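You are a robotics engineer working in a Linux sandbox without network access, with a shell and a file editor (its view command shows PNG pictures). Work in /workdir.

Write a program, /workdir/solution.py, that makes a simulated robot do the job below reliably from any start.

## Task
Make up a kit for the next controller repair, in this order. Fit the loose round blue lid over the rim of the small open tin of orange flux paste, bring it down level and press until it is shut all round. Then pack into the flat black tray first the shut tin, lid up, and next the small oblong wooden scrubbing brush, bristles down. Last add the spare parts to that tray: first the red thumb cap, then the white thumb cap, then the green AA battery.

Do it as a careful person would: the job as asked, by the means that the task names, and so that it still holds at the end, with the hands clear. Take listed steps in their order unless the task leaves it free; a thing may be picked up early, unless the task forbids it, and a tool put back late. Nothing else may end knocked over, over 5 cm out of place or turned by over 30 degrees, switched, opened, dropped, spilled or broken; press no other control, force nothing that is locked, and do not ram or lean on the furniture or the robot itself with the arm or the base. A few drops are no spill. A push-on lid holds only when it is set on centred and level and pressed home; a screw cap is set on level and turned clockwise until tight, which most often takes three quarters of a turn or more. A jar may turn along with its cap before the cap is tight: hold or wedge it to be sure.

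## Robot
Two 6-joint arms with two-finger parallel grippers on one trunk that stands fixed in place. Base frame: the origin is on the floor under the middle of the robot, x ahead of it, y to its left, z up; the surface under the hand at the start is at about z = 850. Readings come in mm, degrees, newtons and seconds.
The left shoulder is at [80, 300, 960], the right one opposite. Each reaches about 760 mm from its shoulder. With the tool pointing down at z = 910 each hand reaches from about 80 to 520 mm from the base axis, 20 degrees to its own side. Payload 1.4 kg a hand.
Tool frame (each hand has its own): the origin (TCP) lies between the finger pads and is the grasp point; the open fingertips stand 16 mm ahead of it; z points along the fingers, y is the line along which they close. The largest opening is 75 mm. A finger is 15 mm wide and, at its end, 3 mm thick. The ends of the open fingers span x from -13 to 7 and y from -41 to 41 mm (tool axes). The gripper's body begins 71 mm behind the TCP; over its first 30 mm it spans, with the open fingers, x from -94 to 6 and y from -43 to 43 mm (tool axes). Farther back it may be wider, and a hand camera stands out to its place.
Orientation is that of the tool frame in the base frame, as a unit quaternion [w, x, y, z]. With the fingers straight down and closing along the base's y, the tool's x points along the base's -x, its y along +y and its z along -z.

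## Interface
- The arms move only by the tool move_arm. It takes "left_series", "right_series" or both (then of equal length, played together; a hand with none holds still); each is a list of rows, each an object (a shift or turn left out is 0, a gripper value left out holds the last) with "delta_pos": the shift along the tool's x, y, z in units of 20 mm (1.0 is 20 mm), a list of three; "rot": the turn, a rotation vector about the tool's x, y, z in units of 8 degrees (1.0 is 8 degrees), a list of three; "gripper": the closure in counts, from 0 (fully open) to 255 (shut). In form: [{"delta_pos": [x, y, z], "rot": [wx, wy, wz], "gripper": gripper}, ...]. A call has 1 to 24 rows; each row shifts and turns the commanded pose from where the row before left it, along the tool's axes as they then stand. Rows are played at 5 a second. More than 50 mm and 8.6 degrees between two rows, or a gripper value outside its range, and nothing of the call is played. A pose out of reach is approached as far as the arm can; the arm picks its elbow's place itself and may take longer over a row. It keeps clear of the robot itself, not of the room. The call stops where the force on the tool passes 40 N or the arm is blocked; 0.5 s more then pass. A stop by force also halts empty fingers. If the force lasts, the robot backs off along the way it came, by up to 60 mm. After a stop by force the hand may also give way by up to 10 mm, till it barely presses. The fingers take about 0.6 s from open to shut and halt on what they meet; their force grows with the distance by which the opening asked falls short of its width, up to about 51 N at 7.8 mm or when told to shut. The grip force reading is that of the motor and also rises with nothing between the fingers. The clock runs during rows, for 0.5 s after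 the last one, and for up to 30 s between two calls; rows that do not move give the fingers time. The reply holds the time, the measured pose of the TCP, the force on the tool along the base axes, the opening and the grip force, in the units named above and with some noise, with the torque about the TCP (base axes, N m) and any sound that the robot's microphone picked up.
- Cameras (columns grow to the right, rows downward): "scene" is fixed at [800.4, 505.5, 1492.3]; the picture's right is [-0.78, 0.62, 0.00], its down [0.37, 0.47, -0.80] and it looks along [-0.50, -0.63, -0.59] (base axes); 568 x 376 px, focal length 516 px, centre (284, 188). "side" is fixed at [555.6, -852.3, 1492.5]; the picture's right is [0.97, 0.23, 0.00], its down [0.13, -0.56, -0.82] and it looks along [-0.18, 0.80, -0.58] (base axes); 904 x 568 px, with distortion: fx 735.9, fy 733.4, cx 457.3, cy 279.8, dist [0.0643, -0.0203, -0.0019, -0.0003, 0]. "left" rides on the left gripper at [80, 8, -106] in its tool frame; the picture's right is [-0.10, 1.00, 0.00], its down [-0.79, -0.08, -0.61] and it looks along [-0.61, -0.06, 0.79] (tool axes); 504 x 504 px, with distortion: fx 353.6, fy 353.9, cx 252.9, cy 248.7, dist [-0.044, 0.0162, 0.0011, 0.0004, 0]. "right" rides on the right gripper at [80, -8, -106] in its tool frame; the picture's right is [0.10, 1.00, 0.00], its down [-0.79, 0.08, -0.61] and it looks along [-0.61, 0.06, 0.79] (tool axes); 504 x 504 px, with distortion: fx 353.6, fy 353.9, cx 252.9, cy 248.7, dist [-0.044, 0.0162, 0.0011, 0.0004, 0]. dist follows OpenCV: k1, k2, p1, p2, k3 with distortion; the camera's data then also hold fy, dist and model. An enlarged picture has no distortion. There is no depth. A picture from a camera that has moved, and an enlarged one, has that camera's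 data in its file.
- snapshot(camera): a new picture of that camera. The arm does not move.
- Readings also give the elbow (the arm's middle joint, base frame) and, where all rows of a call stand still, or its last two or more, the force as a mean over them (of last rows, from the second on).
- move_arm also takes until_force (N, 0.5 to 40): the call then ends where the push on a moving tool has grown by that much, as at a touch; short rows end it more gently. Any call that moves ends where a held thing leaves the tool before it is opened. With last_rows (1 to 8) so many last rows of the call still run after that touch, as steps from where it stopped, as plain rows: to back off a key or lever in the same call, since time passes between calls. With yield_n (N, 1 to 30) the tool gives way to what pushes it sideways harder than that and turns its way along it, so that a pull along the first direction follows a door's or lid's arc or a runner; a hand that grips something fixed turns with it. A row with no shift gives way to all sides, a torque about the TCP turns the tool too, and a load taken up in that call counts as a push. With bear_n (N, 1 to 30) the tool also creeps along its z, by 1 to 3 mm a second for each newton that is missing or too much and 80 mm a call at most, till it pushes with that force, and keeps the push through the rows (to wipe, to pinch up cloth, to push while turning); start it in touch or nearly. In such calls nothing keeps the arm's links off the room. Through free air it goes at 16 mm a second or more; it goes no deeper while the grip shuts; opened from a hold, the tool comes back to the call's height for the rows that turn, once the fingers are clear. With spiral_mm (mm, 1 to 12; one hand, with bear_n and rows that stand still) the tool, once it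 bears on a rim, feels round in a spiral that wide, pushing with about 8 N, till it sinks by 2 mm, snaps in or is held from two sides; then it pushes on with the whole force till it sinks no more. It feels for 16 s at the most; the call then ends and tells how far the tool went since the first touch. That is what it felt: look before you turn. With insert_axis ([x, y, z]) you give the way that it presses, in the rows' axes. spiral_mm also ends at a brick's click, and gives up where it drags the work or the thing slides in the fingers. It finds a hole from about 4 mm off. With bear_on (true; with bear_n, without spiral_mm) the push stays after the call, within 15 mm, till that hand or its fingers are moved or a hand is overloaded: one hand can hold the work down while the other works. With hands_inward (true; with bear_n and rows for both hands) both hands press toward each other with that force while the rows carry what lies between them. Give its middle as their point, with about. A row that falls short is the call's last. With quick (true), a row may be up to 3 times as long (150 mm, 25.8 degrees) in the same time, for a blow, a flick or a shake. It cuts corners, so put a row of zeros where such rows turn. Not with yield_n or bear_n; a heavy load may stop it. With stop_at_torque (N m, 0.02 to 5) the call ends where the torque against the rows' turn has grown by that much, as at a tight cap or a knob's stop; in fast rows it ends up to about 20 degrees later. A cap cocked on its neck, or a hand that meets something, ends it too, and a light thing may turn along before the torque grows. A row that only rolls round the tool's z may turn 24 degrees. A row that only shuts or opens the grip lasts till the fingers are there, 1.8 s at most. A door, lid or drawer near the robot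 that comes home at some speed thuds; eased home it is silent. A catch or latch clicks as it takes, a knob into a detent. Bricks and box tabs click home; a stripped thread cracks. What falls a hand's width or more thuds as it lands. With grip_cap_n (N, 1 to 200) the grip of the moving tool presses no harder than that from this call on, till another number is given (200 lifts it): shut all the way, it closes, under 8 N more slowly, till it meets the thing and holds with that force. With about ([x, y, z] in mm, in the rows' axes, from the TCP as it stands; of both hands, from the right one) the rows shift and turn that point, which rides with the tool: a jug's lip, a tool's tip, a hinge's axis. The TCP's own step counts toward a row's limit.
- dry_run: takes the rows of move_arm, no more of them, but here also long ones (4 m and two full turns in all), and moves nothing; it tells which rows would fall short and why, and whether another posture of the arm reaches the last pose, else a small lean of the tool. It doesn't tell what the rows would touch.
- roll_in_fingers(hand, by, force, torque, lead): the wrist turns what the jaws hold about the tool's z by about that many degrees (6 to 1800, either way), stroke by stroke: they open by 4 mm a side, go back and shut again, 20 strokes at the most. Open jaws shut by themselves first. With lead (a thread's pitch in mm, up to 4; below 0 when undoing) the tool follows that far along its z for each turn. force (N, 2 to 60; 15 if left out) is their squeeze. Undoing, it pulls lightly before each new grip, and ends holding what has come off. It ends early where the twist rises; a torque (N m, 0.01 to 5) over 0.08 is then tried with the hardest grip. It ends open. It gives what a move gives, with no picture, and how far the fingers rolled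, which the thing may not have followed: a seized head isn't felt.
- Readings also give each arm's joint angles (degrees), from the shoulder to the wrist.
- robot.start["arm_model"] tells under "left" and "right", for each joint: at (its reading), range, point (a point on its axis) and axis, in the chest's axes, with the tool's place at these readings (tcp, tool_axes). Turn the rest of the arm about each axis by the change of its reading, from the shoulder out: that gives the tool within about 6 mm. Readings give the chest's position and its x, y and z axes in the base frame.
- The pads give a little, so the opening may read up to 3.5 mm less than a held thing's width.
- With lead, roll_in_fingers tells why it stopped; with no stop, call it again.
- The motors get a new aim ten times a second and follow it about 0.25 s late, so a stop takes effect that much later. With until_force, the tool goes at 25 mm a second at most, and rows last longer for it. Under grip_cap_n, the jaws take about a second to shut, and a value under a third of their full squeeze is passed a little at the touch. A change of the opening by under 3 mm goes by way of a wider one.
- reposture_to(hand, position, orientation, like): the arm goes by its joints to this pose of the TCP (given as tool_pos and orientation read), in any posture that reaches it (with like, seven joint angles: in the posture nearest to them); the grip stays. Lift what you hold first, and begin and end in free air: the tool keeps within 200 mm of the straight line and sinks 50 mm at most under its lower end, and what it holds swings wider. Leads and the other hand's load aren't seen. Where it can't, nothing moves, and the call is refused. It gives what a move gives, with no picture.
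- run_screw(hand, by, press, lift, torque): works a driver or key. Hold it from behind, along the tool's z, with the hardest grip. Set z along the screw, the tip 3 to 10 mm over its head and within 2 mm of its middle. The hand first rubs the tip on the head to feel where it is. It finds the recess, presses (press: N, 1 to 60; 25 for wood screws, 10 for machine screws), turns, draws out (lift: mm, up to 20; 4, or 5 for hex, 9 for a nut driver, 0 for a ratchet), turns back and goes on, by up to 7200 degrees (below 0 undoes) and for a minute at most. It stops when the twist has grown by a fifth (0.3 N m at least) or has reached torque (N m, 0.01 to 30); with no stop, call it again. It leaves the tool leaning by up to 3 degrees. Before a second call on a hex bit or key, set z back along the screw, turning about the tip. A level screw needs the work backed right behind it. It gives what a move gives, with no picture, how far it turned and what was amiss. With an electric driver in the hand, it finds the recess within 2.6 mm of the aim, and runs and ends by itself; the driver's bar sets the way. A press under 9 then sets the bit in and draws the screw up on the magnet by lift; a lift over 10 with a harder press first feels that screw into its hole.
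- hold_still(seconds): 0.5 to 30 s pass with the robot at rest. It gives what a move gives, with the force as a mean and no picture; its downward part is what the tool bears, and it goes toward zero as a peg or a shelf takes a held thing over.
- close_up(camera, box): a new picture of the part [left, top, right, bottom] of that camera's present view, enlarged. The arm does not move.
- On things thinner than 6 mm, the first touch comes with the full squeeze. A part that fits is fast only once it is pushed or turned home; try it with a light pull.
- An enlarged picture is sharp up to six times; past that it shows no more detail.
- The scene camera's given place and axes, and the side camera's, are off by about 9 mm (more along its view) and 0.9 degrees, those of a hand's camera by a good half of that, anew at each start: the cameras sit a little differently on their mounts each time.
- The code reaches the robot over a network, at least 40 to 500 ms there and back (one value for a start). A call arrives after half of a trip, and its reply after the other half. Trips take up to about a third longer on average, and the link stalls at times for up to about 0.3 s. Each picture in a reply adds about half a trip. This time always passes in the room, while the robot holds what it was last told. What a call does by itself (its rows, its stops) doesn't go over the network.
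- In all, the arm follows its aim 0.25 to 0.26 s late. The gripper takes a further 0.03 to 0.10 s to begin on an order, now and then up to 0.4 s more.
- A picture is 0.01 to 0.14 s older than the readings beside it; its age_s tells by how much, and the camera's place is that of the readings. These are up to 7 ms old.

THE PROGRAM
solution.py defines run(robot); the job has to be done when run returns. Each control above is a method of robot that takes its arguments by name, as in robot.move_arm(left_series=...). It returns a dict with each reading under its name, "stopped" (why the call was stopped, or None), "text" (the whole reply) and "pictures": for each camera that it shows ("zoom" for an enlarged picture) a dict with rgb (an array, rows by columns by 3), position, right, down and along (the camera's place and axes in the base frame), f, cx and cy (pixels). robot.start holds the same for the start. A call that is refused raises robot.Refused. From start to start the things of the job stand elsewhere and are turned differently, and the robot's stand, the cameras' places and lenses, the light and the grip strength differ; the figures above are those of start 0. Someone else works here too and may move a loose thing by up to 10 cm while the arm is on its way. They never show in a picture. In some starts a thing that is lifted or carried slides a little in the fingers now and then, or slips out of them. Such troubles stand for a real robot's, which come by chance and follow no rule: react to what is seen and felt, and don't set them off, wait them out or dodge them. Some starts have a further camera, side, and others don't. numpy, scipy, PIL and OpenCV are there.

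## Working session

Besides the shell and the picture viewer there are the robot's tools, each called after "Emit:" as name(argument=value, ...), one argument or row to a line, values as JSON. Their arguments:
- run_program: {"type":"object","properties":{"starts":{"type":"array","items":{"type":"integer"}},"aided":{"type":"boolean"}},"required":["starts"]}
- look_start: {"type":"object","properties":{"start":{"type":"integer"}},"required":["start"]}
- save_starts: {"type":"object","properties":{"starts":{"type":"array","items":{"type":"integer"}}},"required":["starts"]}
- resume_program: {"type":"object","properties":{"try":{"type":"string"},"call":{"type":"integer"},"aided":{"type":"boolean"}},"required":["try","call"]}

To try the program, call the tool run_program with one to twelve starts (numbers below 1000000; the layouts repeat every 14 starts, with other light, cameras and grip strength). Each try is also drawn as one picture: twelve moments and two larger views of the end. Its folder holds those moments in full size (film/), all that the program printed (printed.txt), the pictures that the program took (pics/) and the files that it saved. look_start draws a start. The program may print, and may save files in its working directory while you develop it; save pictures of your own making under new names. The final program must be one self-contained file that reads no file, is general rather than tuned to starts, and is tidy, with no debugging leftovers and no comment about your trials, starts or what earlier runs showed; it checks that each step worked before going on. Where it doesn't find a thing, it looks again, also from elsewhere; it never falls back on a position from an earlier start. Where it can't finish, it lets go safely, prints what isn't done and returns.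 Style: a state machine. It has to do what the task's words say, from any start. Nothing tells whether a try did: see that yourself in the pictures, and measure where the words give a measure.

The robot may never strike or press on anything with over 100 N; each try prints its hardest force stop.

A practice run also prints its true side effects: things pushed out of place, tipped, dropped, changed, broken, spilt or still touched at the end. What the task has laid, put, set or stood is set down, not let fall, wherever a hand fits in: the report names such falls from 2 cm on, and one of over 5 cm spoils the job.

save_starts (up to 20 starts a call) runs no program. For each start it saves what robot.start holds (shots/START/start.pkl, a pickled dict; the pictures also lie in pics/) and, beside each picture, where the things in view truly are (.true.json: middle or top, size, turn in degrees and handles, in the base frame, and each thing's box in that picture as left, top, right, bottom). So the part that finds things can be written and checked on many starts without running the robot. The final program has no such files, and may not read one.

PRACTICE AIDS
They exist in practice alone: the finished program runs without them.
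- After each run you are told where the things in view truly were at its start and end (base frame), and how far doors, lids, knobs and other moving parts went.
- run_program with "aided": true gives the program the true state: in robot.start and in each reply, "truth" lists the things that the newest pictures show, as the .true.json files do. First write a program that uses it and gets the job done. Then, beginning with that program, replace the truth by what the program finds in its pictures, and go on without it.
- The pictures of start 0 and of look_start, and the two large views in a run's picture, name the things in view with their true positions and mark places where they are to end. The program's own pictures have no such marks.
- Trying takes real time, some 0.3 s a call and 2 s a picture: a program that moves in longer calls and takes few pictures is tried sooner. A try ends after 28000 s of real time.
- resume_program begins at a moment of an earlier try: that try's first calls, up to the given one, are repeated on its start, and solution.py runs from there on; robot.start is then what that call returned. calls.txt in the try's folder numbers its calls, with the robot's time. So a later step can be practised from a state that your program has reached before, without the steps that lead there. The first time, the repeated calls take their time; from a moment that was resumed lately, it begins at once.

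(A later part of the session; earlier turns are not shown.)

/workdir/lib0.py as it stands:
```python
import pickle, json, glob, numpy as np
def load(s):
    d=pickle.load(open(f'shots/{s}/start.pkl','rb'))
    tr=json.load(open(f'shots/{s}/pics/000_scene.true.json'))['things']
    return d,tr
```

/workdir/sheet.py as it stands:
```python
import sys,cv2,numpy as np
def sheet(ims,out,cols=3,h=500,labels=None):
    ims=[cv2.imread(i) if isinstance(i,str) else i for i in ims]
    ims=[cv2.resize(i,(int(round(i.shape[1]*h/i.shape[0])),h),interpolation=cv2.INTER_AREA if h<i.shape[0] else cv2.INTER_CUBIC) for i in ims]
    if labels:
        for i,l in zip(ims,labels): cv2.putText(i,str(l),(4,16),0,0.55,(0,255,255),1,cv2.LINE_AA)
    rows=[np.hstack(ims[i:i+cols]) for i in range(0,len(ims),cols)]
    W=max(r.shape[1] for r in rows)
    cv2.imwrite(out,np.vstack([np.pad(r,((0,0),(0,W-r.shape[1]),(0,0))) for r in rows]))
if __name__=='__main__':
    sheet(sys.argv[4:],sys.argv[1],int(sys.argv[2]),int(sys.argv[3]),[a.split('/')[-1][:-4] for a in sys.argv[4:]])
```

Emit:
save_starts(
  starts=[20,21,22,23,24,25,26,27,28,29,30,31,32,33,34,35,36,37,38,39],
)

```text
shots/20: start.pkl, pics/000_scene.true.json, pics/000_right.true.json, pics/000_left.true.json, pics/000_side.true.json
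shots/21: start.pkl, pics/000_scene.true.json, pics/000_right.true.json, pics/000_left.true.json, pics/000_side.true.json
shots/22: start.pkl, pics/000_scene.true.json, pics/000_right.true.json, pics/000_left.true.json, pics/000_side.true.json
shots/23: start.pkl, pics/000_scene.true.json, pics/000_right.true.json, pics/000_left.true.json, pics/000_side.true.json
shots/24: start.pkl, pics/000_scene.true.json, pics/000_right.true.json, pics/000_left.true.json, pics/000_side.true.json
shots/25: start.pkl, pics/000_scene.true.json, pics/000_right.true.json, pics/000_left.true.json, pics/000_side.true.json
shots/26: start.pkl, pics/000_scene.true.json, pics/000_right.true.json, pics/000_left.true.json, pics/000_side.true.json
shots/27: start.pkl, pics/000_scene.true.json, pics/000_right.true.json, pics/000_left.true.json, pics/000_side.true.json
shots/28: start.pkl, pics/000_scene.true.json, pics/000_right.true.json, pics/000_left.true.json, pics/000_side.true.json
shots/29: start.pkl, pics/000_scene.true.json, pics/000_right.true.json, pics/000_left.true.json, pics/000_side.true.json
shots/30: start.pkl, pics/000_scene.true.json, pics/000_right.true.json, pics/000_left.true.json, pics/000_side.true.json
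shots/31: start.pkl, pics/000_scene.true.json, pics/000_right.true.json, pics/000_left.true.json, pics/000_side.true.json
shots/32: start.pkl, pics/000_scene.true.json, pics/000_right.true.json, pics/000_left.true.json, pics/000_side.true.json
shots/33: start.pkl, pics/000_scene.true.json, pics/000_right.true.json, pics/000_left.true.json, pics/000_side.true.json
shots/34: start.pkl, pics/000_scene.true.json, pics/000_right.true.json, pics/000_left.true.json, pics/000_side.true.json
shots/35: start.pkl, pics/000_scene.true.json, pics/000_right.true.json, pics/000_left.true.json, pics/000_side.true.json
shots/36: start.pkl, pics/000_scene.true.json, pics/000_right.true.json, pics/000_left.true.json, pics/000_side.true.json
shots/37: start.pkl, pics/000_scene.true.json, pics/000_right.true.json, pics/000_left.true.json, pics/000_side.true.json
shots/38: start.pkl, pics/000_scene.true.json, pics/000_right.true.json, pics/000_left.true.json, pics/000_side.true.json
shots/39: start.pkl, pics/000_scene.true.json, pics/000_right.true.json, pics/000_left.true.json, pics/000_side.true.json
```

```bash
cd /workdir && ls && cat src/a_geometry.py src/b_things.py
```

```text
cam0.py
dev.py
e1.py
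fit0.py
k0.py
lib0.py
pics
runs
sheet.py
shots
solution.py
src
start0
t1.py
t10.py
t2.py
t3.py
t4.py
t5.py
t6.py
t7.py
t8.py
t9.py
v
"""Make up the repair kit: shut the flux tin, then pack tin, brush, thumb caps and battery.

Lengths are in mm and angles in degrees; heights are counted from the bench top.
A pose is a 4 x 4 matrix. A stance says where a hand is: x and y of the point between the
fingertips, the height of the tips, and the hand's heading, outward lean and sideways roll.
"""
from collections import Counter
from dataclasses import dataclass
from enum import Enum, auto

import cv2
import numpy as np
from numpy.linalg import inv, norm
from scipy.spatial.transform import Rotation

# ---------------------------------------------------------------------------- geometry

UP = np.array([0.0, 0.0, 1.0])
X, Y, Z, HEADING, LEAN, ROLL = range(6)


def spin(vector):
    return cv2.Rodrigues(np.radians(np.asarray(vector, float)))[0]


def frame(position, axes=np.eye(3)):
    pose = np.eye(4)
    pose[:3, :3], pose[:3, 3] = axes, position
    return pose


def level_frame(x, y, z, yaw=0.0):
    return frame([x, y, z], spin(UP * yaw))


def carry(pose, points):
    """Points given in the frame of a pose (or of each of several poses), in the outer frame."""
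    return np.asarray(points, float) @ np.swapaxes(pose[..., :3, :3], -1, -2) + (
        pose[:3, 3] if pose.ndim == 2 else pose[:, None, :3, 3])


def nudge(pose, twist):
    """The pose shifted by twist[:3] and turned about its own origin by twist[3:]."""
    return frame(pose[:3, 3] + twist[:3], spin(twist[3:]) @ pose[:3, :3])


def twist_between(start, goal):
    turn = Rotation.from_matrix(goal[:3, :3] @ start[:3, :3].T).as_rotvec(degrees=True)
    return np.r_[goal[:3, 3] - start[:3, 3], turn]


def unit(vectors):
    return vectors / np.maximum(norm(vectors, axis=-1, keepdims=True), 1e-9)


def bearing(vectors):
    return np.degrees(np.arctan2(vectors[..., 1], vectors[..., 0]))


def toward(angles):
    return np.stack([np.cos(np.radians(angles)), np.sin(np.radians(angles))], -1)


def wrap(angles, period=360.0):
    return (angles + period / 2) % period - period / 2


def yaw_of(pose):
    return bearing(pose[:3, 0])


def tilt_of(pose):
    return np.degrees(np.arccos(np.clip(pose[2, 2], -1, 1)))


def apart(first, second):
    return norm(first[:2, 3] - second[:2, 3])


def grid(*axes):
    return np.stack(np.meshgrid(*axes, indexing="ij"), -1).reshape(-1, len(axes)).astype(float)


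def lathe(profile, steps=64):
    """Points on a body of revolution about z, from (radius, height) pairs."""
    ring = toward(np.arange(steps) * 360 / steps)
    return np.vstack([np.c_[radius * ring, np.full(steps, height)] for radius, height in profile])


def rounded_block(length, width, corner, profile):
    """Points on a block with round corners, from (inset, height) pairs."""
    points = lathe([(corner - inset, height) for inset, height in profile], 32) @ spin(UP * 180 / 32)
    points[:, :2] += np.sign(points[:, :2]) * [length / 2 - corner, width / 2 - corner]
    return points


# ---------------------------------------------------------------------------- the things


@dataclass(frozen=True, eq=False)
class Thing:
    name: str
    size: tuple           # length, width and height
    parts: tuple          # convex point sets that make up the coloured outline
    blobs: tuple          # (RGB weights, thresholds) that cut it out of a picture
    colour: tuple         # bounds on log(R / G), log(B / G) and the brightest channel
    edge: tuple = None    # RGB weights in which its outline is sharp, if it is
    ridge: bool = False   # the outline is a thin bright line instead of a step
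    grip_width: float = 0.0
    grip_height: float = 0.0   # of the fingertips over its foot

    @property
    def oblong(self):
        return self.size[0] > self.size[1]

    @property
    def points(self):
        return np.vstack(self.parts)


CAP_PARTS = (lathe([(12.3, 0), (11.35, 3), (9.6, 6), (7.5, 9), (5, 11)], 32),
             lathe([(8.6, 17.05), (7.85, 18.7)], 32))
SLEEVE = lathe([(7.1, -19.5), (7.1, 19.5)], 24)[:, ::-1] + 7.1 * UP
WARM_BLOBS = (((1, 0, 0), (110, 140, 170, 200, 230)), ((1, 0, -1), (60, 85, 110, 150)))

LID = Thing("blue lid", (62, 62, 8), (lathe([(31, 0), (31, 6.9), (30.1, 7.95)]),),
            (((-1, 0, 1), (0, 15, 35, 60)),), ((-1.6, -0.1), (0.1, 1.1), (50, 256)),
            edge=(-1, 0, 1), grip_width=62, grip_height=1.0)
TIN = Thing("open tin", (55, 55, 18), (lathe([(27, 17.8)]),),
            WARM_BLOBS, ((0.03, 0.95), (-2.6, -0.03), (120, 256)), edge=(0, 0, 1), ridge=True)
SHUT_TIN = Thing("shut tin", (62, 62, 20), (LID.parts[0] + 12 * UP,), LID.blobs, LID.colour,
                 edge=LID.edge, grip_width=62, grip_height=6.0)
BRUSH = Thing("brush", (95, 36, 34),
              (rounded_block(95, 36, 12.2, [(0.4, 16.6), (0, 18.2), (0, 30.2), (1.4, 32.9), (4.5, 34)]),),
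              WARM_BLOBS, ((0.05, 0.6), (-0.85, -0.15), (120, 256)),
              edge=(1, 0.3, -0.6), grip_width=36, grip_height=16.0)
RED_CAP = Thing("red thumb cap", (25, 25, 19), CAP_PARTS,
                (((1, -2, 1), (30, 50, 75, 100)),), ((0.55, 2.2), (-0.5, 0.3), (80, 256)),
                edge=(1, -1, 0), grip_width=17, grip_height=8.0)
WHITE_CAP = Thing("white thumb cap", (25, 25, 19), CAP_PARTS,
                  (((0, 0.5, 0.5), (95, 115, 135, 160, 185, 210)),), ((-0.15, 0.25), (-0.3, 0.15), (130, 256)),
                  edge=(0, 0.5, 0.5), grip_width=17, grip_height=8.0)
BATTERY = Thing("battery", (60, 14.2, 14.2), (SLEEVE[SLEEVE[:, 2] > 3],),
                (((-0.7, 1, -0.3), (5, 10, 18)),), ((-1.6, -0.1), (-2.0, -0.15), (25, 256)),
                grip_width=14.2, grip_height=2.0)
TAPE = Thing("tape roll", (62, 62, 19), (lathe([(31, 0), (31, 19)]),),
             (((-0.3, 1.3, -1), (35, 55, 80, 110)),), ((-0.08, 0.33), (-3.0, -0.45), (120, 256)),
             edge=(0.5, 0.5, -1))
PACKING_ORDER = (SHUT_TIN, BRUSH, RED_CAP, WHITE_CAP, BATTERY)

TRAY_HALF = np.array([90.0, 95.0])
TRAY_WALL, TRAY_HEIGHT, TRAY_FLOOR = 3.0, 12.0, 2.0
WORK_AREA = np.array([[200.0, -620.0], [860.0, 420.0]])
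```

```bash
cd /workdir && cat src/c_vision.py dev.py e1.py
```

```text
# ---------------------------------------------------------------------------- seeing


def sample(image, pixels, outside=0.0):
    pixels = np.clip(pixels, -1e4, 1e4).astype(np.float32)
    values = cv2.remap(image, pixels.reshape(len(pixels), -1, 2), None, cv2.INTER_LINEAR,
                       borderValue=[outside] * 4)
    return values.reshape(pixels.shape[:-1] + image.shape[2:])


class View:
    """A picture, the pose of its camera, and the mask of what the fingers hide in it."""

    def __init__(self, picture, pose):
        self.rgb = picture["rgb"].astype(np.float32)
        self.pose = pose
        self.focal = np.array([picture["f"], picture.get("fy", picture["f"])])
        self.centre = np.array([picture["cx"], picture["cy"]]) - 0.5
        self.distortion = picture.get("dist")
        self.extent = np.array(self.rgb.shape[1::-1])
        self.hidden = np.ones(self.rgb.shape[:2], np.float32)
        self.hidden[3:-3, 3:-3] = 0

    def project(self, points):
        local = (points - self.pose[:3, 3]) @ self.pose[:3, :3]
        flat = local[..., :2] / np.maximum(local[..., 2:], 1.0)
        if self.distortion is not None:
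            k1, k2, p1, p2, k3 = self.distortion
            x, y = np.moveaxis(np.clip(flat, -1, 1), -1, 0)
            r = x * x + y * y
            flat = flat * (1 + r * (k1 + r * (k2 + r * k3)))[..., None] + np.stack(
                [2 * p1 * x * y + p2 * (r + 2 * x * x), 2 * p2 * x * y + p1 * (r + 2 * y * y)], -1)
        return flat * self.focal + self.centre

    def cast(self, pixel, height):
        """Roughly where the ray through a pixel comes down to a height."""
        ray = self.pose[:3, :3] @ np.r_[(pixel - self.centre) / self.focal, 1]
        return self.pose[:3, 3] + ray * (height - self.pose[2, 3]) / min(ray[2], -1e-3)

    def scale(self, point):
        """Pixels per mm at a point."""
        return self.focal[0] / max((point - self.pose[:3, 3]) @ self.pose[:3, 2], 20.0)

    def shows(self, pixels):
        return sample(self.hidden, pixels, 1.0) < 0.01

    def channel(self, weights):
        return cv2.GaussianBlur(self.rgb @ np.float32(weights), (0, 0), 0.7)

    def box_round(self, points, margin):
        pixels = self.project(points)
        margin = margin * self.scale(points.mean(0))
        box = np.clip([pixels.min(0) - margin, pixels.max(0) + margin], 0, self.extent).astype(int)
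        return box.ravel().tolist() if (box[1] - box[0]).min() >= 12 else None


@dataclass
class Sighting:
    pose: np.ndarray
    spread: np.ndarray    # covariance of the pose
    misfit: float         # under 1 where the match is good


def fit_pose(view, pose, points, normals, targets, prior, leeway, noise):
    """One robust step that brings model points onto target pixels along the given normals."""
    world = carry(pose, points)
    pixels = view.project(world)
    moves = [*np.eye(3), *(np.cross(np.radians(axis), world - pose[:3, 3]) for axis in np.eye(3))]
    slopes = np.stack([((view.project(world + 0.1 * move) - pixels) * normals).sum(1) * 10 for move in moves], 1)
    gaps = ((targets - pixels) * normals).sum(1)
    stiffness, pull = np.diag(np.asarray(leeway, float) ** -2), twist_between(pose, prior)
    step = np.zeros(6)
    for _ in range(5):
        left = gaps - slopes @ step
        width = max(noise, 1.5 * np.median(abs(left)))
        weighted = slopes.T * (12 / len(gaps) / noise ** 2 / (1 + (left / width) ** 2) ** 2)
        spread = inv(weighted @ slopes + stiffness)
        step = spread @ (weighted @ gaps + stiffness @ pull)
    return nudge(pose, step), spread, gaps - slopes @ step


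def find_edges(image, pixels, normals, reach, ridge=0.0):
    """The sharpest outward drop (or bright line) along each normal, and its strength."""
    lag = max(2, round(2 * ridge))
    steps = np.arange(-round(2 * reach) - lag, round(2 * reach) + lag + 1) / 2
    probes = pixels[:, None] + normals[:, None] * steps[:, None]
    sideways = (normals[:, ::-1] * [-1.5, 1.5])[:, None]
    profile = sum(sample(image, probes + side * sideways) for side in (-1, 0, 1)) / 3
    inner, middle, outer = profile[:, :-2 * lag], profile[:, lag:-lag], profile[:, 2 * lag:]
    response = middle - np.maximum(inner, outer) if ridge else inner - outer
    best = np.clip(response.argmax(1), 1, response.shape[1] - 2)
    before, peak, after = (response[np.arange(len(best)), best + k] for k in (-1, 0, 1))
    fraction = np.clip(0.5 * (before - after) / np.minimum(before - 2 * peak + after, -1e-6), -1, 1)
    return pixels + normals * (steps[lag + best] + fraction / 2)[:, None], peak


def outline(thing, view, pose, count=72):
    """Model points along the thing's silhouette, with their outward normals in the picture."""
    hulls = []
    for part in thing.parts:
        pixels = view.project(carry(pose, part)).astype(np.float32)
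        order = cv2.convexHull(pixels, returnPoints=False)[:, 0]
        order = np.r_[order, order[0]]
        hulls.append((part[order], pixels[order]))
    points, normals = [], []
    for corners, pixels in hulls:
        sides = np.diff(pixels, axis=0)
        run = np.r_[0, np.cumsum(norm(sides, axis=1) + 1e-4)]
        stops = (np.arange(count) + 0.5) * run[-1] / count
        along = np.stack([np.interp(stops, run, column) for column in corners.T], 1)
        free = [all(cv2.pointPolygonTest(other, tuple(pixel), True) < -0.02 * run[-1]
                    for _, other in hulls if other is not pixels)
                for pixel in view.project(carry(pose, along))]
        points.append(along[free])
        normals.append((unit(sides[np.searchsorted(run, stops) - 1])[:, ::-1] * [1, -1])[free])
    return np.vstack(points), np.vstack(normals)


def trace(thing, view, pose, prior, leeway):
    """Refine a pose on the thing's edges. The misfit grows with the share of them not found."""
    image, scale = view.channel(thing.edge), view.scale(pose[:3, 3])
    for reach in (3.5, 2.5, 1.5, 0.8, 0.5):
        points, normals = outline(thing, view, pose)
        pixels = view.project(carry(pose, points))
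        targets, strength = find_edges(image, pixels, normals, max(2.0, reach * scale), 0.9 * scale * thing.ridge)
        shown = view.shows(pixels) & view.shows(targets)
        found = shown & (strength > 4)
        if found.sum() < max(12, 0.25 * len(points)):
            return None
        pose, spread, left = fit_pose(view, pose, points[found], normals[found], targets[found],
                                      prior, leeway, max(0.6, 0.15 * reach * scale))
    matched = (abs(left) < max(1.0, 0.012 * thing.size[0] * scale)).sum()
    return Sighting(pose, spread, (1 - matched / shown.sum()) / 0.35)


def blobs_of(thing, view, foot):
    """Patches of about the thing's size and colour: their place, hull and how well they fill it."""
    points = thing.points
    middle = points[:, 2].mean()
    gap = view.scale(view.cast(view.extent / 2, foot)) * (0.8 if thing.edge else 4.0)
    kernel = cv2.getStructuringElement(cv2.MORPH_ELLIPSE, (2 * min(int(gap), 30) + 1,) * 2)
    for weights, thresholds in thing.blobs:
        image = view.channel(weights)
        for threshold in thresholds:
            mask = np.uint8(image > threshold)
            closed = cv2.morphologyEx(mask, cv2.MORPH_OPEN if thing.edge else cv2.MORPH_CLOSE, kernel)
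            for contour in cv2.findContours(closed, cv2.RETR_LIST, cv2.CHAIN_APPROX_SIMPLE)[0]:
                area = -cv2.contourArea(contour, True)
                if area < 10:
                    continue
                hull = cv2.convexHull(contour)[:, 0]
                place = view.cast((hull.min(0) + hull.max(0)) / 2, foot + middle) - middle * UP
                if (place[:2] < WORK_AREA[0]).any() or (place[:2] > WORK_AREA[1]).any():
                    continue
                expected = cv2.contourArea(cv2.convexHull(view.project(points + place).astype(np.float32)))
                if not 0.25 * expected < area < 2.2 * expected:
                    continue
                inside = cv2.drawContours(np.zeros_like(mask), [contour], 0, 1, -1) & mask
                r, g, b = np.median(view.rgb[inside > 0], axis=0) + 4
                tint = np.log(r / g), np.log(b / g), max(r, g, b) - 4
                if all(low <= value <= high for value, (low, high) in zip(tint, thing.colour)):
                    yield place, hull.astype(float), area / cv2.contourArea(hull)


def match_hull(thing, view, place, hull, fill, leeway):
    """Fit the thing's convex outline to that of a patch."""
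    points, directions = thing.points, toward(np.arange(0, 360, 15.0))
    targets = hull[(hull @ directions.T).argmax(0)] + 0.5 * directions
    shown = view.shows(targets)
    if shown.sum() < 9:
        return None
    yaw = 0.0
    if thing.oblong:
        def shape_gap(angle):
            reach = (view.project(carry(level_frame(*place, angle), points)) @ directions.T).max(0)
            gaps = reach - (targets * directions).sum(1)
            return norm(gaps[:12] + gaps[12:])
        yaw = min(range(0, 180, 10), key=shape_gap)
    pose = prior = level_frame(*place, yaw)
    noise = 0.4 + (0.02 if thing.edge else 0.04) * thing.size[0] * view.scale(place)
    for _ in range(3):
        extremes = points[(view.project(carry(pose, points)) @ directions.T).argmax(0)]
        pose, spread, left = fit_pose(view, pose, extremes[shown], directions[shown], targets[shown],
                                      prior, [99, 99, leeway, 0.3, 0.3, 30 if thing.oblong else 0.1], noise)
    misfit = np.sqrt(np.mean(left ** 2)) / noise / 2 + (1 - fill) + (1 - shown.mean()) / 2
    return Sighting(pose, spread, misfit)


def candidates(thing, view, foot=0.0, leeway=4.0):
    """Places in the picture where the thing may stand, the likeliest first."""
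    matches = (match_hull(thing, view, *blob, leeway) for blob in blobs_of(thing, view, foot))
    distinct = []
    for match in sorted(filter(None, matches), key=lambda match: match.misfit):
        if match.misfit < 1.5 and all(apart(match.pose, other.pose) > 12 for other in distinct):
            distinct.append(match)
    return distinct


def measure(thing, view, foot=0.0, leeway=(8.0, 4.0)):
    """The thing's pose in a close picture, free within a leeway in height and tilt, or None."""
    for match in candidates(thing, view, foot)[:3]:
        if thing.edge:
            prior = level_frame(*match.pose[:2, 3], foot, yaw_of(match.pose))
            freedom = [99, 99, leeway[0], leeway[1], leeway[1], 30 if thing.oblong else 0.1]
            match = trace(thing, view, match.pose, prior, freedom)
        if match and match.misfit < 1:
            return match
    return None


def find_tray(view, centre, span, yaws, step):
    """The best fit of four dark walls round a grey floor: its pose and the evidence for each wall."""
    logs = np.log(cv2.GaussianBlur(view.rgb, (0, 0), 0.6) + 6)
    image = np.dstack([logs.mean(2), logs[..., 0] - logs[..., 2], view.hidden])
    inner = int(span / step)
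    outer = inner + int(TRAY_HALF.max() / step) + 1
    ticks = np.arange(-outer, outer + 1) * step
    cells = grid(ticks, ticks, [0]).reshape(len(ticks), len(ticks), 3).astype(np.float32)
    best = (-np.inf, None, None)
    for yaw in yaws:
        origin = level_frame(*centre, 0, yaw)
        ground = carry(origin, cells)
        pixels = view.project(ground)
        walls = []
        for axis in (0, 1):
            slope = np.gradient(pixels, step, axis=axis)
            overhang = (ground - view.pose[:3, 3]) @ origin[:3, axis] * TRAY_HEIGHT / (view.pose[2, 3] - TRAY_HEIGHT)
            length = int(1.8 * TRAY_HALF[1 - axis] / step) | 1
            for side in (-1, 1):
                low, high = np.minimum(side * overhang, 0) - TRAY_WALL, np.maximum(side * overhang, 0)
                floor, wall, bench = (sample(image, pixels + slope * (side * offset)[..., None], 1.0)
                                      for offset in (low - 4, (low + high) / 2, high + 4))
                evidence = (np.clip((np.minimum(floor[..., 0], bench[..., 0] + 0.1) - wall[..., 0]) / 0.3, -0.5, 1)
                            + np.clip((bench[..., 1] - np.maximum(floor[..., 1], wall[..., 1])) / 0.12, -0.5, 1)) / 2
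                evidence *= floor[..., 2] + bench[..., 2] < 0.01
                evidence = cv2.blur(evidence, (length, 1) if axis == 0 else (1, length))
                evidence = np.roll(evidence, -side * round(TRAY_HALF[axis] / step), axis)
                walls.append(evidence[outer - inner:outer + inner + 1, outer - inner:outer + inner + 1])
        total = sum(walls)
        cell = np.unravel_index(total.argmax(), total.shape)
        if total[cell] > best[0]:
            shift = level_frame(*(np.array(cell) - inner) * step, 0)
            best = (total[cell], origin @ shift, np.array([wall[cell] for wall in walls]))
    return best[1:]


import glob,pickle,os,sys
os.environ['OMP_NUM_THREADS']='1'
exec(compile(''.join(open(f).read() for f in sorted(glob.glob('/workdir/src/[a-y]_*.py'))),'prog','exec'))
np.set_printoptions(suppress=True,linewidth=200,precision=1)
from sheet import sheet
from lib0 import load
def picpose(p): return frame(p['position']-850*UP,Rotation.from_matrix(np.array([p['right'],p['down'],p['along']]).T).as_matrix())
def truths(tr):
    T={};caps=[RED_CAP,WHITE_CAP]
    for t in tr:
        k={'flux tin':TIN,'flux tin lid':LID,'insulating tape':TAPE,'board brush':BRUSH,'aa battery':BATTERY}.get(t['name'])
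        if t['name']=='spare thumb cap' and caps: k=caps.pop(0)
        if t['name']=='board tray' and 'top' in t: T['tray']=level_frame(*t['top'][:2],0,t['yaw'])
        if k: T[k]=level_frame(*t['centre'][:2],t['foot_top_z'][0]-850,t['yaw'])
    return T
from dev import *
import time
starts=sorted(int(s) for s in os.listdir('shots'))
for s in starts[int(sys.argv[1]):int(sys.argv[2])]:
    d,tr=load(s); T=truths(tr)
    sp=[t for t in tr if t['name']=='sponge'][0]['centre']; T[LID]=level_frame(sp[0]-180,sp[1]-330,0); T[TAPE]=level_frame(sp[0]-180,sp[1]-260,0)
    for cam in('scene','side'):
        if cam not in d['pictures']: print(s,'no',cam); continue
        v=View(d['pictures'][cam],picpose(d['pictures'][cam])); out=f'{s:2} {cam:5}'; t0=time.time()
        for th in(LID,TAPE,TIN,BRUSH,RED_CAP,WHITE_CAP,BATTERY):
            C=candidates(th,v); ok=[i for i,c in enumerate(C) if apart(c.pose,T[th])<45]; oth=[c.misfit for i,c in enumerate(C) if i not in ok]
            out+=' | '+(f'{ok[0] or " "} {C[ok[0]].misfit:.2f}' if ok else 'MISS  ')+(f'/{oth[0]:.2f}' if oth else '     ')
        t1=time.time(); p,w=find_tray(v,[580,-40],200,range(0,180,3),2.5)
        print(out,(p-T['tray'])[:2,3],round(wrap(yaw_of(p)-yaw_of(T['tray']),180)),w,f'{t1-t0:.1f} {time.time()-t1:.1f}')
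```

```bash
cd /workdir && cat k0.py t8.py; cat solution.py | head -150; python3 -c "
import pickle
s=pickle.load(open('shots/0/start.pkl','rb'))
print(s.keys()); import pprint; pprint.pprint(s['arm_model'],width=200); print(s['text'][:1500]); print({k:(v if k!='rgb' else v.shape) for k,v in s['pictures']['right'].items()})"
```

```text
import numpy as np, pickle, time, os
from scipy.spatial.transform import Rotation as Rot
def rotvec(v): return Rot.from_rotvec(v).as_matrix()
def attitude(heading,lean):
    return Rot.from_euler('ZY',[heading,-lean],degrees=True).as_matrix()@np.diag([-1.,1.,-1.])
def quat(q): return Rot.from_quat([q[1],q[2],q[3],q[0]]).as_matrix()
class Kin:
    def __init__(s,start,side):
        m=start['arm_model'][side]; idx=[0,1,3,4,5,6]
        s.o=np.array(start['chest position'])
        s.at=np.array(m['at'])[idx]; s.rng=np.array(m['range'])[idx]
        s.pt=np.array(m['point'])[idx]+s.o; s.ax=np.array(m['axis'])[idx]; s.ax/=np.linalg.norm(s.ax,axis=1)[:,None]
        s.tcp=np.array(m['tcp'])+s.o; s.R=Rot.from_matrix(np.array(m['tool_axes']).T).as_matrix()
    def fk(s,q,jac=False):
        R=np.eye(3); t=np.zeros(3); A=[];P=[]
        for i in range(6):
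            A.append(R@s.ax[i]); P.append(R@s.pt[i]+t)
            r=rotvec(s.ax[i]*np.radians(q[i]-s.at[i])); t=t+R@(s.pt[i]-r@s.pt[i]); R=R@r
        p=R@s.tcp+t
        if jac:
            A=np.array(A);P=np.array(P)
            return p,R@s.R,np.vstack([np.cross(A,p-P).T,A.T]),A,P
        return p,R@s.R
    def ik(s,p,R,q=None):
        q=np.array([0,50,100,40,90,0.]) if q is None else np.array(q,float)
        for i in range(60):
            p0,R0,J,_,_=s.fk(q,True); e=np.r_[(p-p0)/200,Rot.from_matrix(R@R0.T).as_rotvec()]
            if np.linalg.norm(e)<1e-3: return q
            J[:3]/=200
            d=np.linalg.solve(J.T@J+1e-3*np.eye(6),J.T@e); d*=min(1,.4/abs(d).max())
            q=np.clip(q+np.degrees(d),s.rng[:,0],s.rng[:,1])
        return None
class Dev:
    def __init__(s,robot):
        s.robot=robot; s.r=dict(robot.start); s.LOG=[('start',{},robot.start)]
    def call(s,name,**k):
        try: r=getattr(s.robot,name)(**k)
        except s.robot.Refused as e:
            print('REFUSED',name,e); return None
        s.r.update({a:b for a,b in r.items() if a!='pictures'})
        rr={a:b for a,b in s.r.items() if a not in('pictures','arm_model')}; rr['pictures']=r.get('pictures',{})
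        s.LOG.append((name,k,rr))
        if r.get('stopped'): print('STOPPED',r['stopped'])
        extra=[l for l in r['text'].split('\n') if not l.startswith(('t:','left_','right_','chest','left joints','right joints')) and 'times;' not in l and l!='taken']
        if extra: print('   EXTRA',extra)
        return r
    def pose(s,h): return np.array(s.r[h+'_tool_pos']),quat(s.r[h+'_orientation'])
    def move(s,h,p,R,grip=None,step=30,**k):
        p0,R0=s.pose(h); w=Rot.from_matrix(R0.T@R).as_rotvec(); d=np.array(p)-p0
        n=int(min(24,max(1,np.ceil(max(np.linalg.norm(d)/step,np.degrees(np.linalg.norm(w))/7)))))
        rows=[]
        for i in range(n):
            rows.append({'delta_pos':((R0@rotvec(w*i/n)).T@d/n/20).tolist(),'rot':(np.degrees(w)/n/8).tolist()})
        if grip is not None: rows[0]['gripper']=grip
        return s.call('move_arm',**{h+'_series':rows},**k)
    def grip(s,h,g,**k): return s.call('move_arm',**{h+'_series':[{'gripper':g}]},**k)
    def show(s,h,tag=''):
        print(len(s.LOG)-1,tag,s.r['t'],s.r[h+'_tool_pos'],'F',s.r[h+'_contact_force'],'w',s.r[h+'_grip_width'],s.r[h+'_gripper_force'],'q',s.r[h+'_joint angles'])
    def truth(s,name):
        return [t for t in s.r['truth'] if t['name']==name]
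    def save(s): pickle.dump(s.LOG,open('log.pkl','wb'))
    def goto(s,h,p,R,grip=None,tol=2,n=3):
        for i in range(n):
            s.move(h,p,R,grip if i==0 else None)
            if np.linalg.norm(s.pose(h)[0]-p)<tol: break
from fit0 import *
from sheet import sheet
from lib0 import load
np.set_printoptions(suppress=True,linewidth=200,precision=2)
def toolcam(p,r,h):
    c=Cam(p); R=quat(r[h+'_orientation']); c.c=(c.c-r[h+'_tool_pos'])@R; c.R=R.T@c.R; c.w=r[h+'_grip_width']; c.w=75 if c.w>74 else c.w
    c.ch=cv2.GaussianBlur(c.rgb[...,0].astype(np.float32),(0,0),.7); return c
G={}
for st,run in((7,'003'),(3,'003'),(13,'003'),(11,'004'),(0,'002')):
    L=pickle.load(open(f'runs/{run}_start{st}/log.pkl','rb'))
    for h in('left','right'):
        C=[toolcam(r['pictures'][h],r,h) for n,k,r in L[1:] if h in r['pictures'] and h+'_tool_pos' in r]
        if C: 
            print(st,h,np.mean([c.c for c in C],0),np.std([c.c for c in C],0))
            C=[c for c in C if c.w>70][:5]+[c for c in C if c.w<70][::4]
            for c in C: c.c=C[0].c; c.R=C[0].R
            G[st,h]=C
for s in range(20):
    d,_=load(s)
    for h in('left','right'):
        if (s,h) not in G and (h=='left' or s in(2,6,10,12,14,16,17)): G[s,h]=[toolcam(d['pictures'][h],d,h)]
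# vertices: outer far, outer knee, outer tip, inner tip, inner heel, inner mid, inner far
V0=np.array([[6,20,-40],[6,6.5,-4],[6,2.5,16],[6,0,16],[-2,0,16],[-13,0,-2],[-28,0,-22.]])
def pts(V,w):
    P=[];T=[]
    for sy in(1,-1):
        for i,n in ((0,8),(1,8),(2,1),(3,3),(4,6),(5,6)):
            if w<40 and i>2: continue
            t=(np.arange(n)+1)/(n+1); a,b=[(V[j]+[0,w/2,0])*[1,sy,1] for j in(i,i+1)]
            P.append(a+t[:,None]*(b-a)); T.append(np.tile((b-a)*sy*.01,(n,1)))
    return np.vstack(P),np.vstack(T)
def pr(c,P,m): return c.proj(P,c.c+c.R@m[:3],c.R@rotvec(np.radians(m[3:])))
def nrm(c,P,T,m):
    u=pr(c,P,m); d=pr(c,P+T,m)-u; return u,np.c_[-d[:,1],d[:,0]]/np.linalg.norm(d,axis=1)[:,None]
M={}
for k,C in G.items():
    g=np.stack(np.meshgrid(np.arange(-14,14.1,.7),np.arange(-14,14.1,.7),np.arange(-16,16.1,2)),-1).reshape(-1,3); sc=0
    for c in C[:3]:
        P,T=pts(V0,c.w); _,n=nrm(c,P,T,np.zeros(6)); u=c.proj(P[None]-(g@c.R.T)[:,None]); sc=sc+np.clip(sample(c.ch,u+3*n)-sample(c.ch,u-3*n),-20,20).sum(1)
    M[k]=np.r_[g[sc.argmax()],0,0,0]
V=V0.copy()
for reach in(6,4,3,2):
    O=[]
    for i,(k,C) in enumerate(G.items()):
        for c in C:
            u,n=nrm(c,*pts(V,c.w),M[k]); q,ok=edges(-c.ch,u,n,reach); O.append((i,c,q,n,ok))
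    def f(v,sep=0):
        V=v[:21].reshape(7,3); m=v[21:].reshape(-1,6)
        R=[((pr(c,pts(V,c.w)[0],m[i])-q)*n).sum(1)[ok] for i,c,q,n,ok in O]
        if sep: return R
        R=np.concatenate(R); R=np.sign(R)*np.sqrt(np.log1p((R/.5)**2))
        return np.r_[R,(m/[3,3,5,.35,.35,.35]).ravel(),((V-V0)*np.array([[.1,.1,5],[.1,.1,.1],[.1,.1,.1],[.1,5,.1],[.1,5,.1],[.1,5,5],[.1,5,5]])).ravel(),(V[2,2]-V[3,2])*5,(V[2,0]-V[3,0])*5]
    v=least_squares(f,np.r_[V.ravel(),np.ravel(list(M.values()))],max_nfev=8).x; V=v[:21].reshape(7,3); M=dict(zip(G,v[21:].reshape(-1,6)))
print(V)
R=f(v,1)
for i,k in enumerate(M): print(k,M[k],np.median(abs(np.concatenate([r for r,o in zip(R,O) if o[0]==i]))).round(2))
print(np.mean(list(M.values()),0),np.std(list(M.values()),0))
ims=[]
for k in list(G)[:8]+list(G)[-4:]:
    c=G[k][0]; im=cv2.resize(c.rgb[...,::-1],None,fx=2,fy=2)
    for u in pr(c,pts(V,c.w)[0],M[k]): cv2.circle(im,tuple(np.round(u*2+.5).astype(int).tolist()),1,(0,255,0),-1)
    ims.append(im[320:760])
sheet(ims,'v/a.png',3,290)
import numpy as np, pickle, time, os
from scipy.spatial.transform import Rotation as Rot
def rotvec(v): return Rot.from_rotvec(v).as_matrix()
def attitude(heading,lean):
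    return Rot.from_euler('ZY',[heading,-lean],degrees=True).as_matrix()@np.diag([-1.,1.,-1.])
def quat(q): return Rot.from_quat([q[1],q[2],q[3],q[0]]).as_matrix()
class Kin:
    def __init__(s,start,side):
        m=start['arm_model'][side]; idx=[0,1,3,4,5,6]
        s.o=np.array(start['chest position'])
        s.at=np.array(m['at'])[idx]; s.rng=np.array(m['range'])[idx]
        s.pt=np.array(m['point'])[idx]+s.o; s.ax=np.array(m['axis'])[idx]; s.ax/=np.linalg.norm(s.ax,axis=1)[:,None]
        s.tcp=np.array(m['tcp'])+s.o; s.R=Rot.from_matrix(np.array(m['tool_axes']).T).as_matrix()
    def fk(s,q,jac=False):
        R=np.eye(3); t=np.zeros(3); A=[];P=[]
        for i in range(6):
            A.append(R@s.ax[i]); P.append(R@s.pt[i]+t)
            r=rotvec(s.ax[i]*np.radians(q[i]-s.at[i])); t=t+R@(s.pt[i]-r@s.pt[i]); R=R@r
        p=R@s.tcp+t
        if jac:
            A=np.array(A);P=np.array(P)
            return p,R@s.R,np.vstack([np.cross(A,p-P).T,A.T]),A,P
        return p,R@s.R
    def ik(s,p,R,q=None):
        q=np.array([0,50,100,40,90,0.]) if q is None else np.array(q,float)
        for i in range(60):
            p0,R0,J,_,_=s.fk(q,True); e=np.r_[(p-p0)/200,Rot.from_matrix(R@R0.T).as_rotvec()]
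            if np.linalg.norm(e)<1e-3: return q
            J[:3]/=200
            d=np.linalg.solve(J.T@J+1e-3*np.eye(6),J.T@e); d*=min(1,.4/abs(d).max())
            q=np.clip(q+np.degrees(d),s.rng[:,0],s.rng[:,1])
        return None
class Dev:
    def __init__(s,robot):
        s.robot=robot; s.r=dict(robot.start); s.LOG=[('start',{},robot.start)]
    def call(s,name,**k):
        try: r=getattr(s.robot,name)(**k)
        except s.robot.Refused as e:
            print('REFUSED',name,e); return None
        s.r.update({a:b for a,b in r.items() if a!='pictures'})
        rr={a:b for a,b in s.r.items() if a not in('pictures','arm_model')}; rr['pictures']=r.get('pictures',{})
        s.LOG.append((name,k,rr))
        if r.get('stopped'): print('STOPPED',r['stopped'])
        extra=[l for l in r['text'].split('\n') if not l.startswith(('t:','left_','right_','chest','left joints','right joints')) and 'times;' not in l and l!='taken']
        if extra: print('   EXTRA',extra)
        return r
    def pose(s,h): return np.array(s.r[h+'_tool_pos']),quat(s.r[h+'_orientation'])
    def move(s,h,p,R,grip=None,step=30,**k):
        p0,R0=s.pose(h); w=Rot.from_matrix(R0.T@R).as_rotvec(); d=np.array(p)-p0
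        n=int(min(24,max(1,np.ceil(max(np.linalg.norm(d)/step,np.degrees(np.linalg.norm(w))/7)))))
        rows=[]
        for i in range(n):
            rows.append({'delta_pos':((R0@rotvec(w*i/n)).T@d/n/20).tolist(),'rot':(np.degrees(w)/n/8).tolist()})
        if grip is not None: rows[0]['gripper']=grip
        return s.call('move_arm',**{h+'_series':rows},**k)
    def grip(s,h,g,**k): return s.call('move_arm',**{h+'_series':[{'gripper':g}]},**k)
    def show(s,h,tag=''):
        print(len(s.LOG)-1,tag,s.r['t'],s.r[h+'_tool_pos'],'F',s.r[h+'_contact_force'],'w',s.r[h+'_grip_width'],s.r[h+'_gripper_force'],'q',s.r[h+'_joint angles'])
    def truth(s,name):
        return [t for t in s.r['truth'] if t['name']==name]
    def save(s): pickle.dump(s.LOG,open('log.pkl','wb'))
    def goto(s,h,p,R,grip=None,tol=2,n=3):
        for i in range(n):
            s.move(h,p,R,grip if i==0 else None)
            if np.linalg.norm(s.pose(h)[0]-p)<tol: break
def run(robot):
    D=Dev(robot)
    T={}
    for t in robot.start['truth']:
        if 'centre' in t: T.setdefault(t['name'],[]).append(np.array(t['centre']))
    for h in('left','right'):
        p,R=D.pose(h); D.move(h,p+[0,0,70],R)
    def fixed(h):
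        for cam in('side','scene'):
            c=robot.start['pictures'][cam]; p,R=D.pose(h)
            P=np.array([p+R@[a,b,cc] for a in(-100,110) for b in(-60,60) for cc in(20,-140)])-c['position']
            u=P@c['right']/(P@c['along'])*c['f']+c['cx']; v=P@c['down']/(P@c['along'])*c['f']+c['cy']
            D.call('close_up',camera=cam,box=[int(max(0,u.min())),int(max(0,v.min())),int(min(c['rgb'].shape[1],u.max())),int(min(c['rgb'].shape[0],v.max()))])
    for h,sy,things in(('right',-1,[(T['flux tin lid'][0],50),(T['flux tin'][0],48),(T['board brush'][0],68)]),('left',1,[(T['spare thumb cap'][0],32),(T['spare thumb cap'][1],32),(T['aa battery'][0],44)])):
        K=Kin(robot.start,h)
        home=np.array([300,sy*480,960]),attitude(sy*35,10)
        for c,rad in things:
            az=np.degrees(np.arctan2(c[1]-sy*300,c[0]-60))
            for dh,ln,ahead,z in((0,35,35,905),(50,20,55,915),(-50,25,75,935),(0,15,30,905)):
                R=attitude(az+dh,ln); a=np.radians(az+dh); p=np.array([c[0]+(ahead-45)*np.cos(a),c[1]+(ahead-45)*np.sin(a),z])
                while K.ik(p,R) is None and ln<45: ln+=4; R=attitude(az+dh,ln)
                D.goto(h,p,R,n=2); r=D.call('snapshot',camera=h)['pictures'][h]
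                P=c-r['position']; d=P@r['along']; u=P@r['right']/d*r['f']+r['cx']; v=P@r['down']/d*r['f']+r['cy']; w=rad/d*r['f']
                D.call('close_up',camera=h,box=[int(np.clip(x,0,504)) for x in(u-w,v-w,u+w,v+w)])
                if dh==0 and ln>=35: fixed(h)
        D.move(h,*home)
    D.save()
dict_keys(['stopped', 'text', 't', 'left_tool_pos', 'left_orientation', 'left_contact_force', 'left_wrist_torque', 'left_grip_width', 'left_gripper_force', 'left_joint angles', 'left_elbow', 'right_tool_pos', 'right_orientation', 'right_contact_force', 'right_wrist_torque', 'right_grip_width', 'right_gripper_force', 'right_joint angles', 'right_elbow', 'chest position', 'chest axes', 'pictures', 'arm_model'])
{'left': {'at': [-0.23, 26.69, 0.0, 93.15, 59.84, 90.39, -0.31],
          'axis': [[0.0, 0.0, -1.0], [-0.004, 1.0, 0.0], [0.0, 0.0, 0.0], [-0.004, 1.0, 0.0], [-0.004, 1.0, 0.0], [1.0, 0.004, 0.0055], [-0.0055, -0.0068, 1.0]],
          'point': [[60.0, 300.0, -40.9], [80.0, 300.1, 0.0], [80.0, 300.1, 0.0], [198.6, 300.5, 235.9], [440.9, 301.5, 166.0], [480.8, 301.7, 92.2], [441.5, 301.8, 56.7]],
          'range': [[-148.0, 173.0], [-88.0, 118.0], [0.0, 0.0], [2.0, 175.0], [-88.0, 88.0], [2.0, 178.0], [-118.0, 118.0]],
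          'slides': [False, False, False, False, False, False, False],
          'tcp': [398.3, 302.7, -74.5],
          'tool_axes': [[-1.0, 0.0013, -0.0055], [0.0013, 1.0, 0.0068], [0.0055, 0.0068, -1.0]]},
 'right': {'at': [-40.53, 27.61, 0.0, 91.57, 60.22, 90.34, -40.38],
           'axis': [[0.0, 0.0, 1.0], [0.6498, 0.7601, 0.0], [0.0, 0.0, 0.0], [0.6498, 0.7601, 0.0], [0.6498, 0.7601, 0.0], [-0.76, 0.6498, -0.0105], [0.0042, -0.0113, -0.9999]],
           'point': [[60.0, -300.0, -40.9], [75.2, -313.0, 0.0], [75.2, -313.0, 0.0], [168.2, -392.5, 233.9], [353.0, -550.5, 166.9], [383.6, -576.7, 93.3], [353.7, -551.4, 57.6]],
           'range': [[-148.0, 173.0], [-88.0, 118.0], [0.0, 0.0], [2.0, 175.0], [-88.0, 88.0], [2.0, 178.0], [-118.0, 118.0]],
           'slides': [False, False, False, False, False, False, False],
           'tcp': [310.3, -552.8, -73.6],
           'tool_axes': [[-1.0, 0.0027, -0.0042], [0.0027, 0.9999, -0.0113], [0.0042, -0.0113, -0.9999]]}}
t: 0.0
left_tool_pos: [398.3, 302.7, 885.5]
left_orientation: [0.003, 0.001, 1.0, 0.004]
left_contact_force: [-0.3, -0.5, -0.9]
left_wrist_torque: [0.02, -0.05, 0.03]
left_grip_width: 75.0
left_gripper_force: 0.1
left_joint angles: [-0.2, 26.7, 0.0, 93.2, 59.8, 90.4, -0.3]
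left_elbow: [201.4, 301.8, 1193.2]
right_tool_pos: [310.4, -552.9, 886.3]
right_orientation: [0.002, 0.002, 1.0, -0.005]
right_contact_force: [0.5, 0.2, 0.7]
right_wrist_torque: [0.02, 0.02, 0.01]
right_grip_width: 75.2
right_gripper_force: 0.2
right_joint angles: [-40.5, 27.6, 0.0, 91.6, 60.2, 90.3, -40.4]
right_elbow: [167.4, -393.3, 1194.8]
chest position: [0.2, 0.1, 959.9]
chest axes: [[1.0, 0.0, 0.0], [0.0, 1.0, 0.0], [0.0, 0.0, 1.0]]
{'position': array([ 230.2, -558.9,  991.7]), 'right': array([-0.0954,  0.9953, -0.0121]), 'down': array([0.7846, 0.0826, 0.6144]), 'along': array([ 0.6126,  0.0491, -0.7889]), 'f': 353.6, 'cx': 252.9, 'cy': 248.7, 'fy': 353.9, 'dist': array([-0.044 ,  0.0162,  0.0011,  0.0004,  0.    ]), 'model': 'radial', 'age_s': 0.039, 'rgb': (504, 504, 3)}
```

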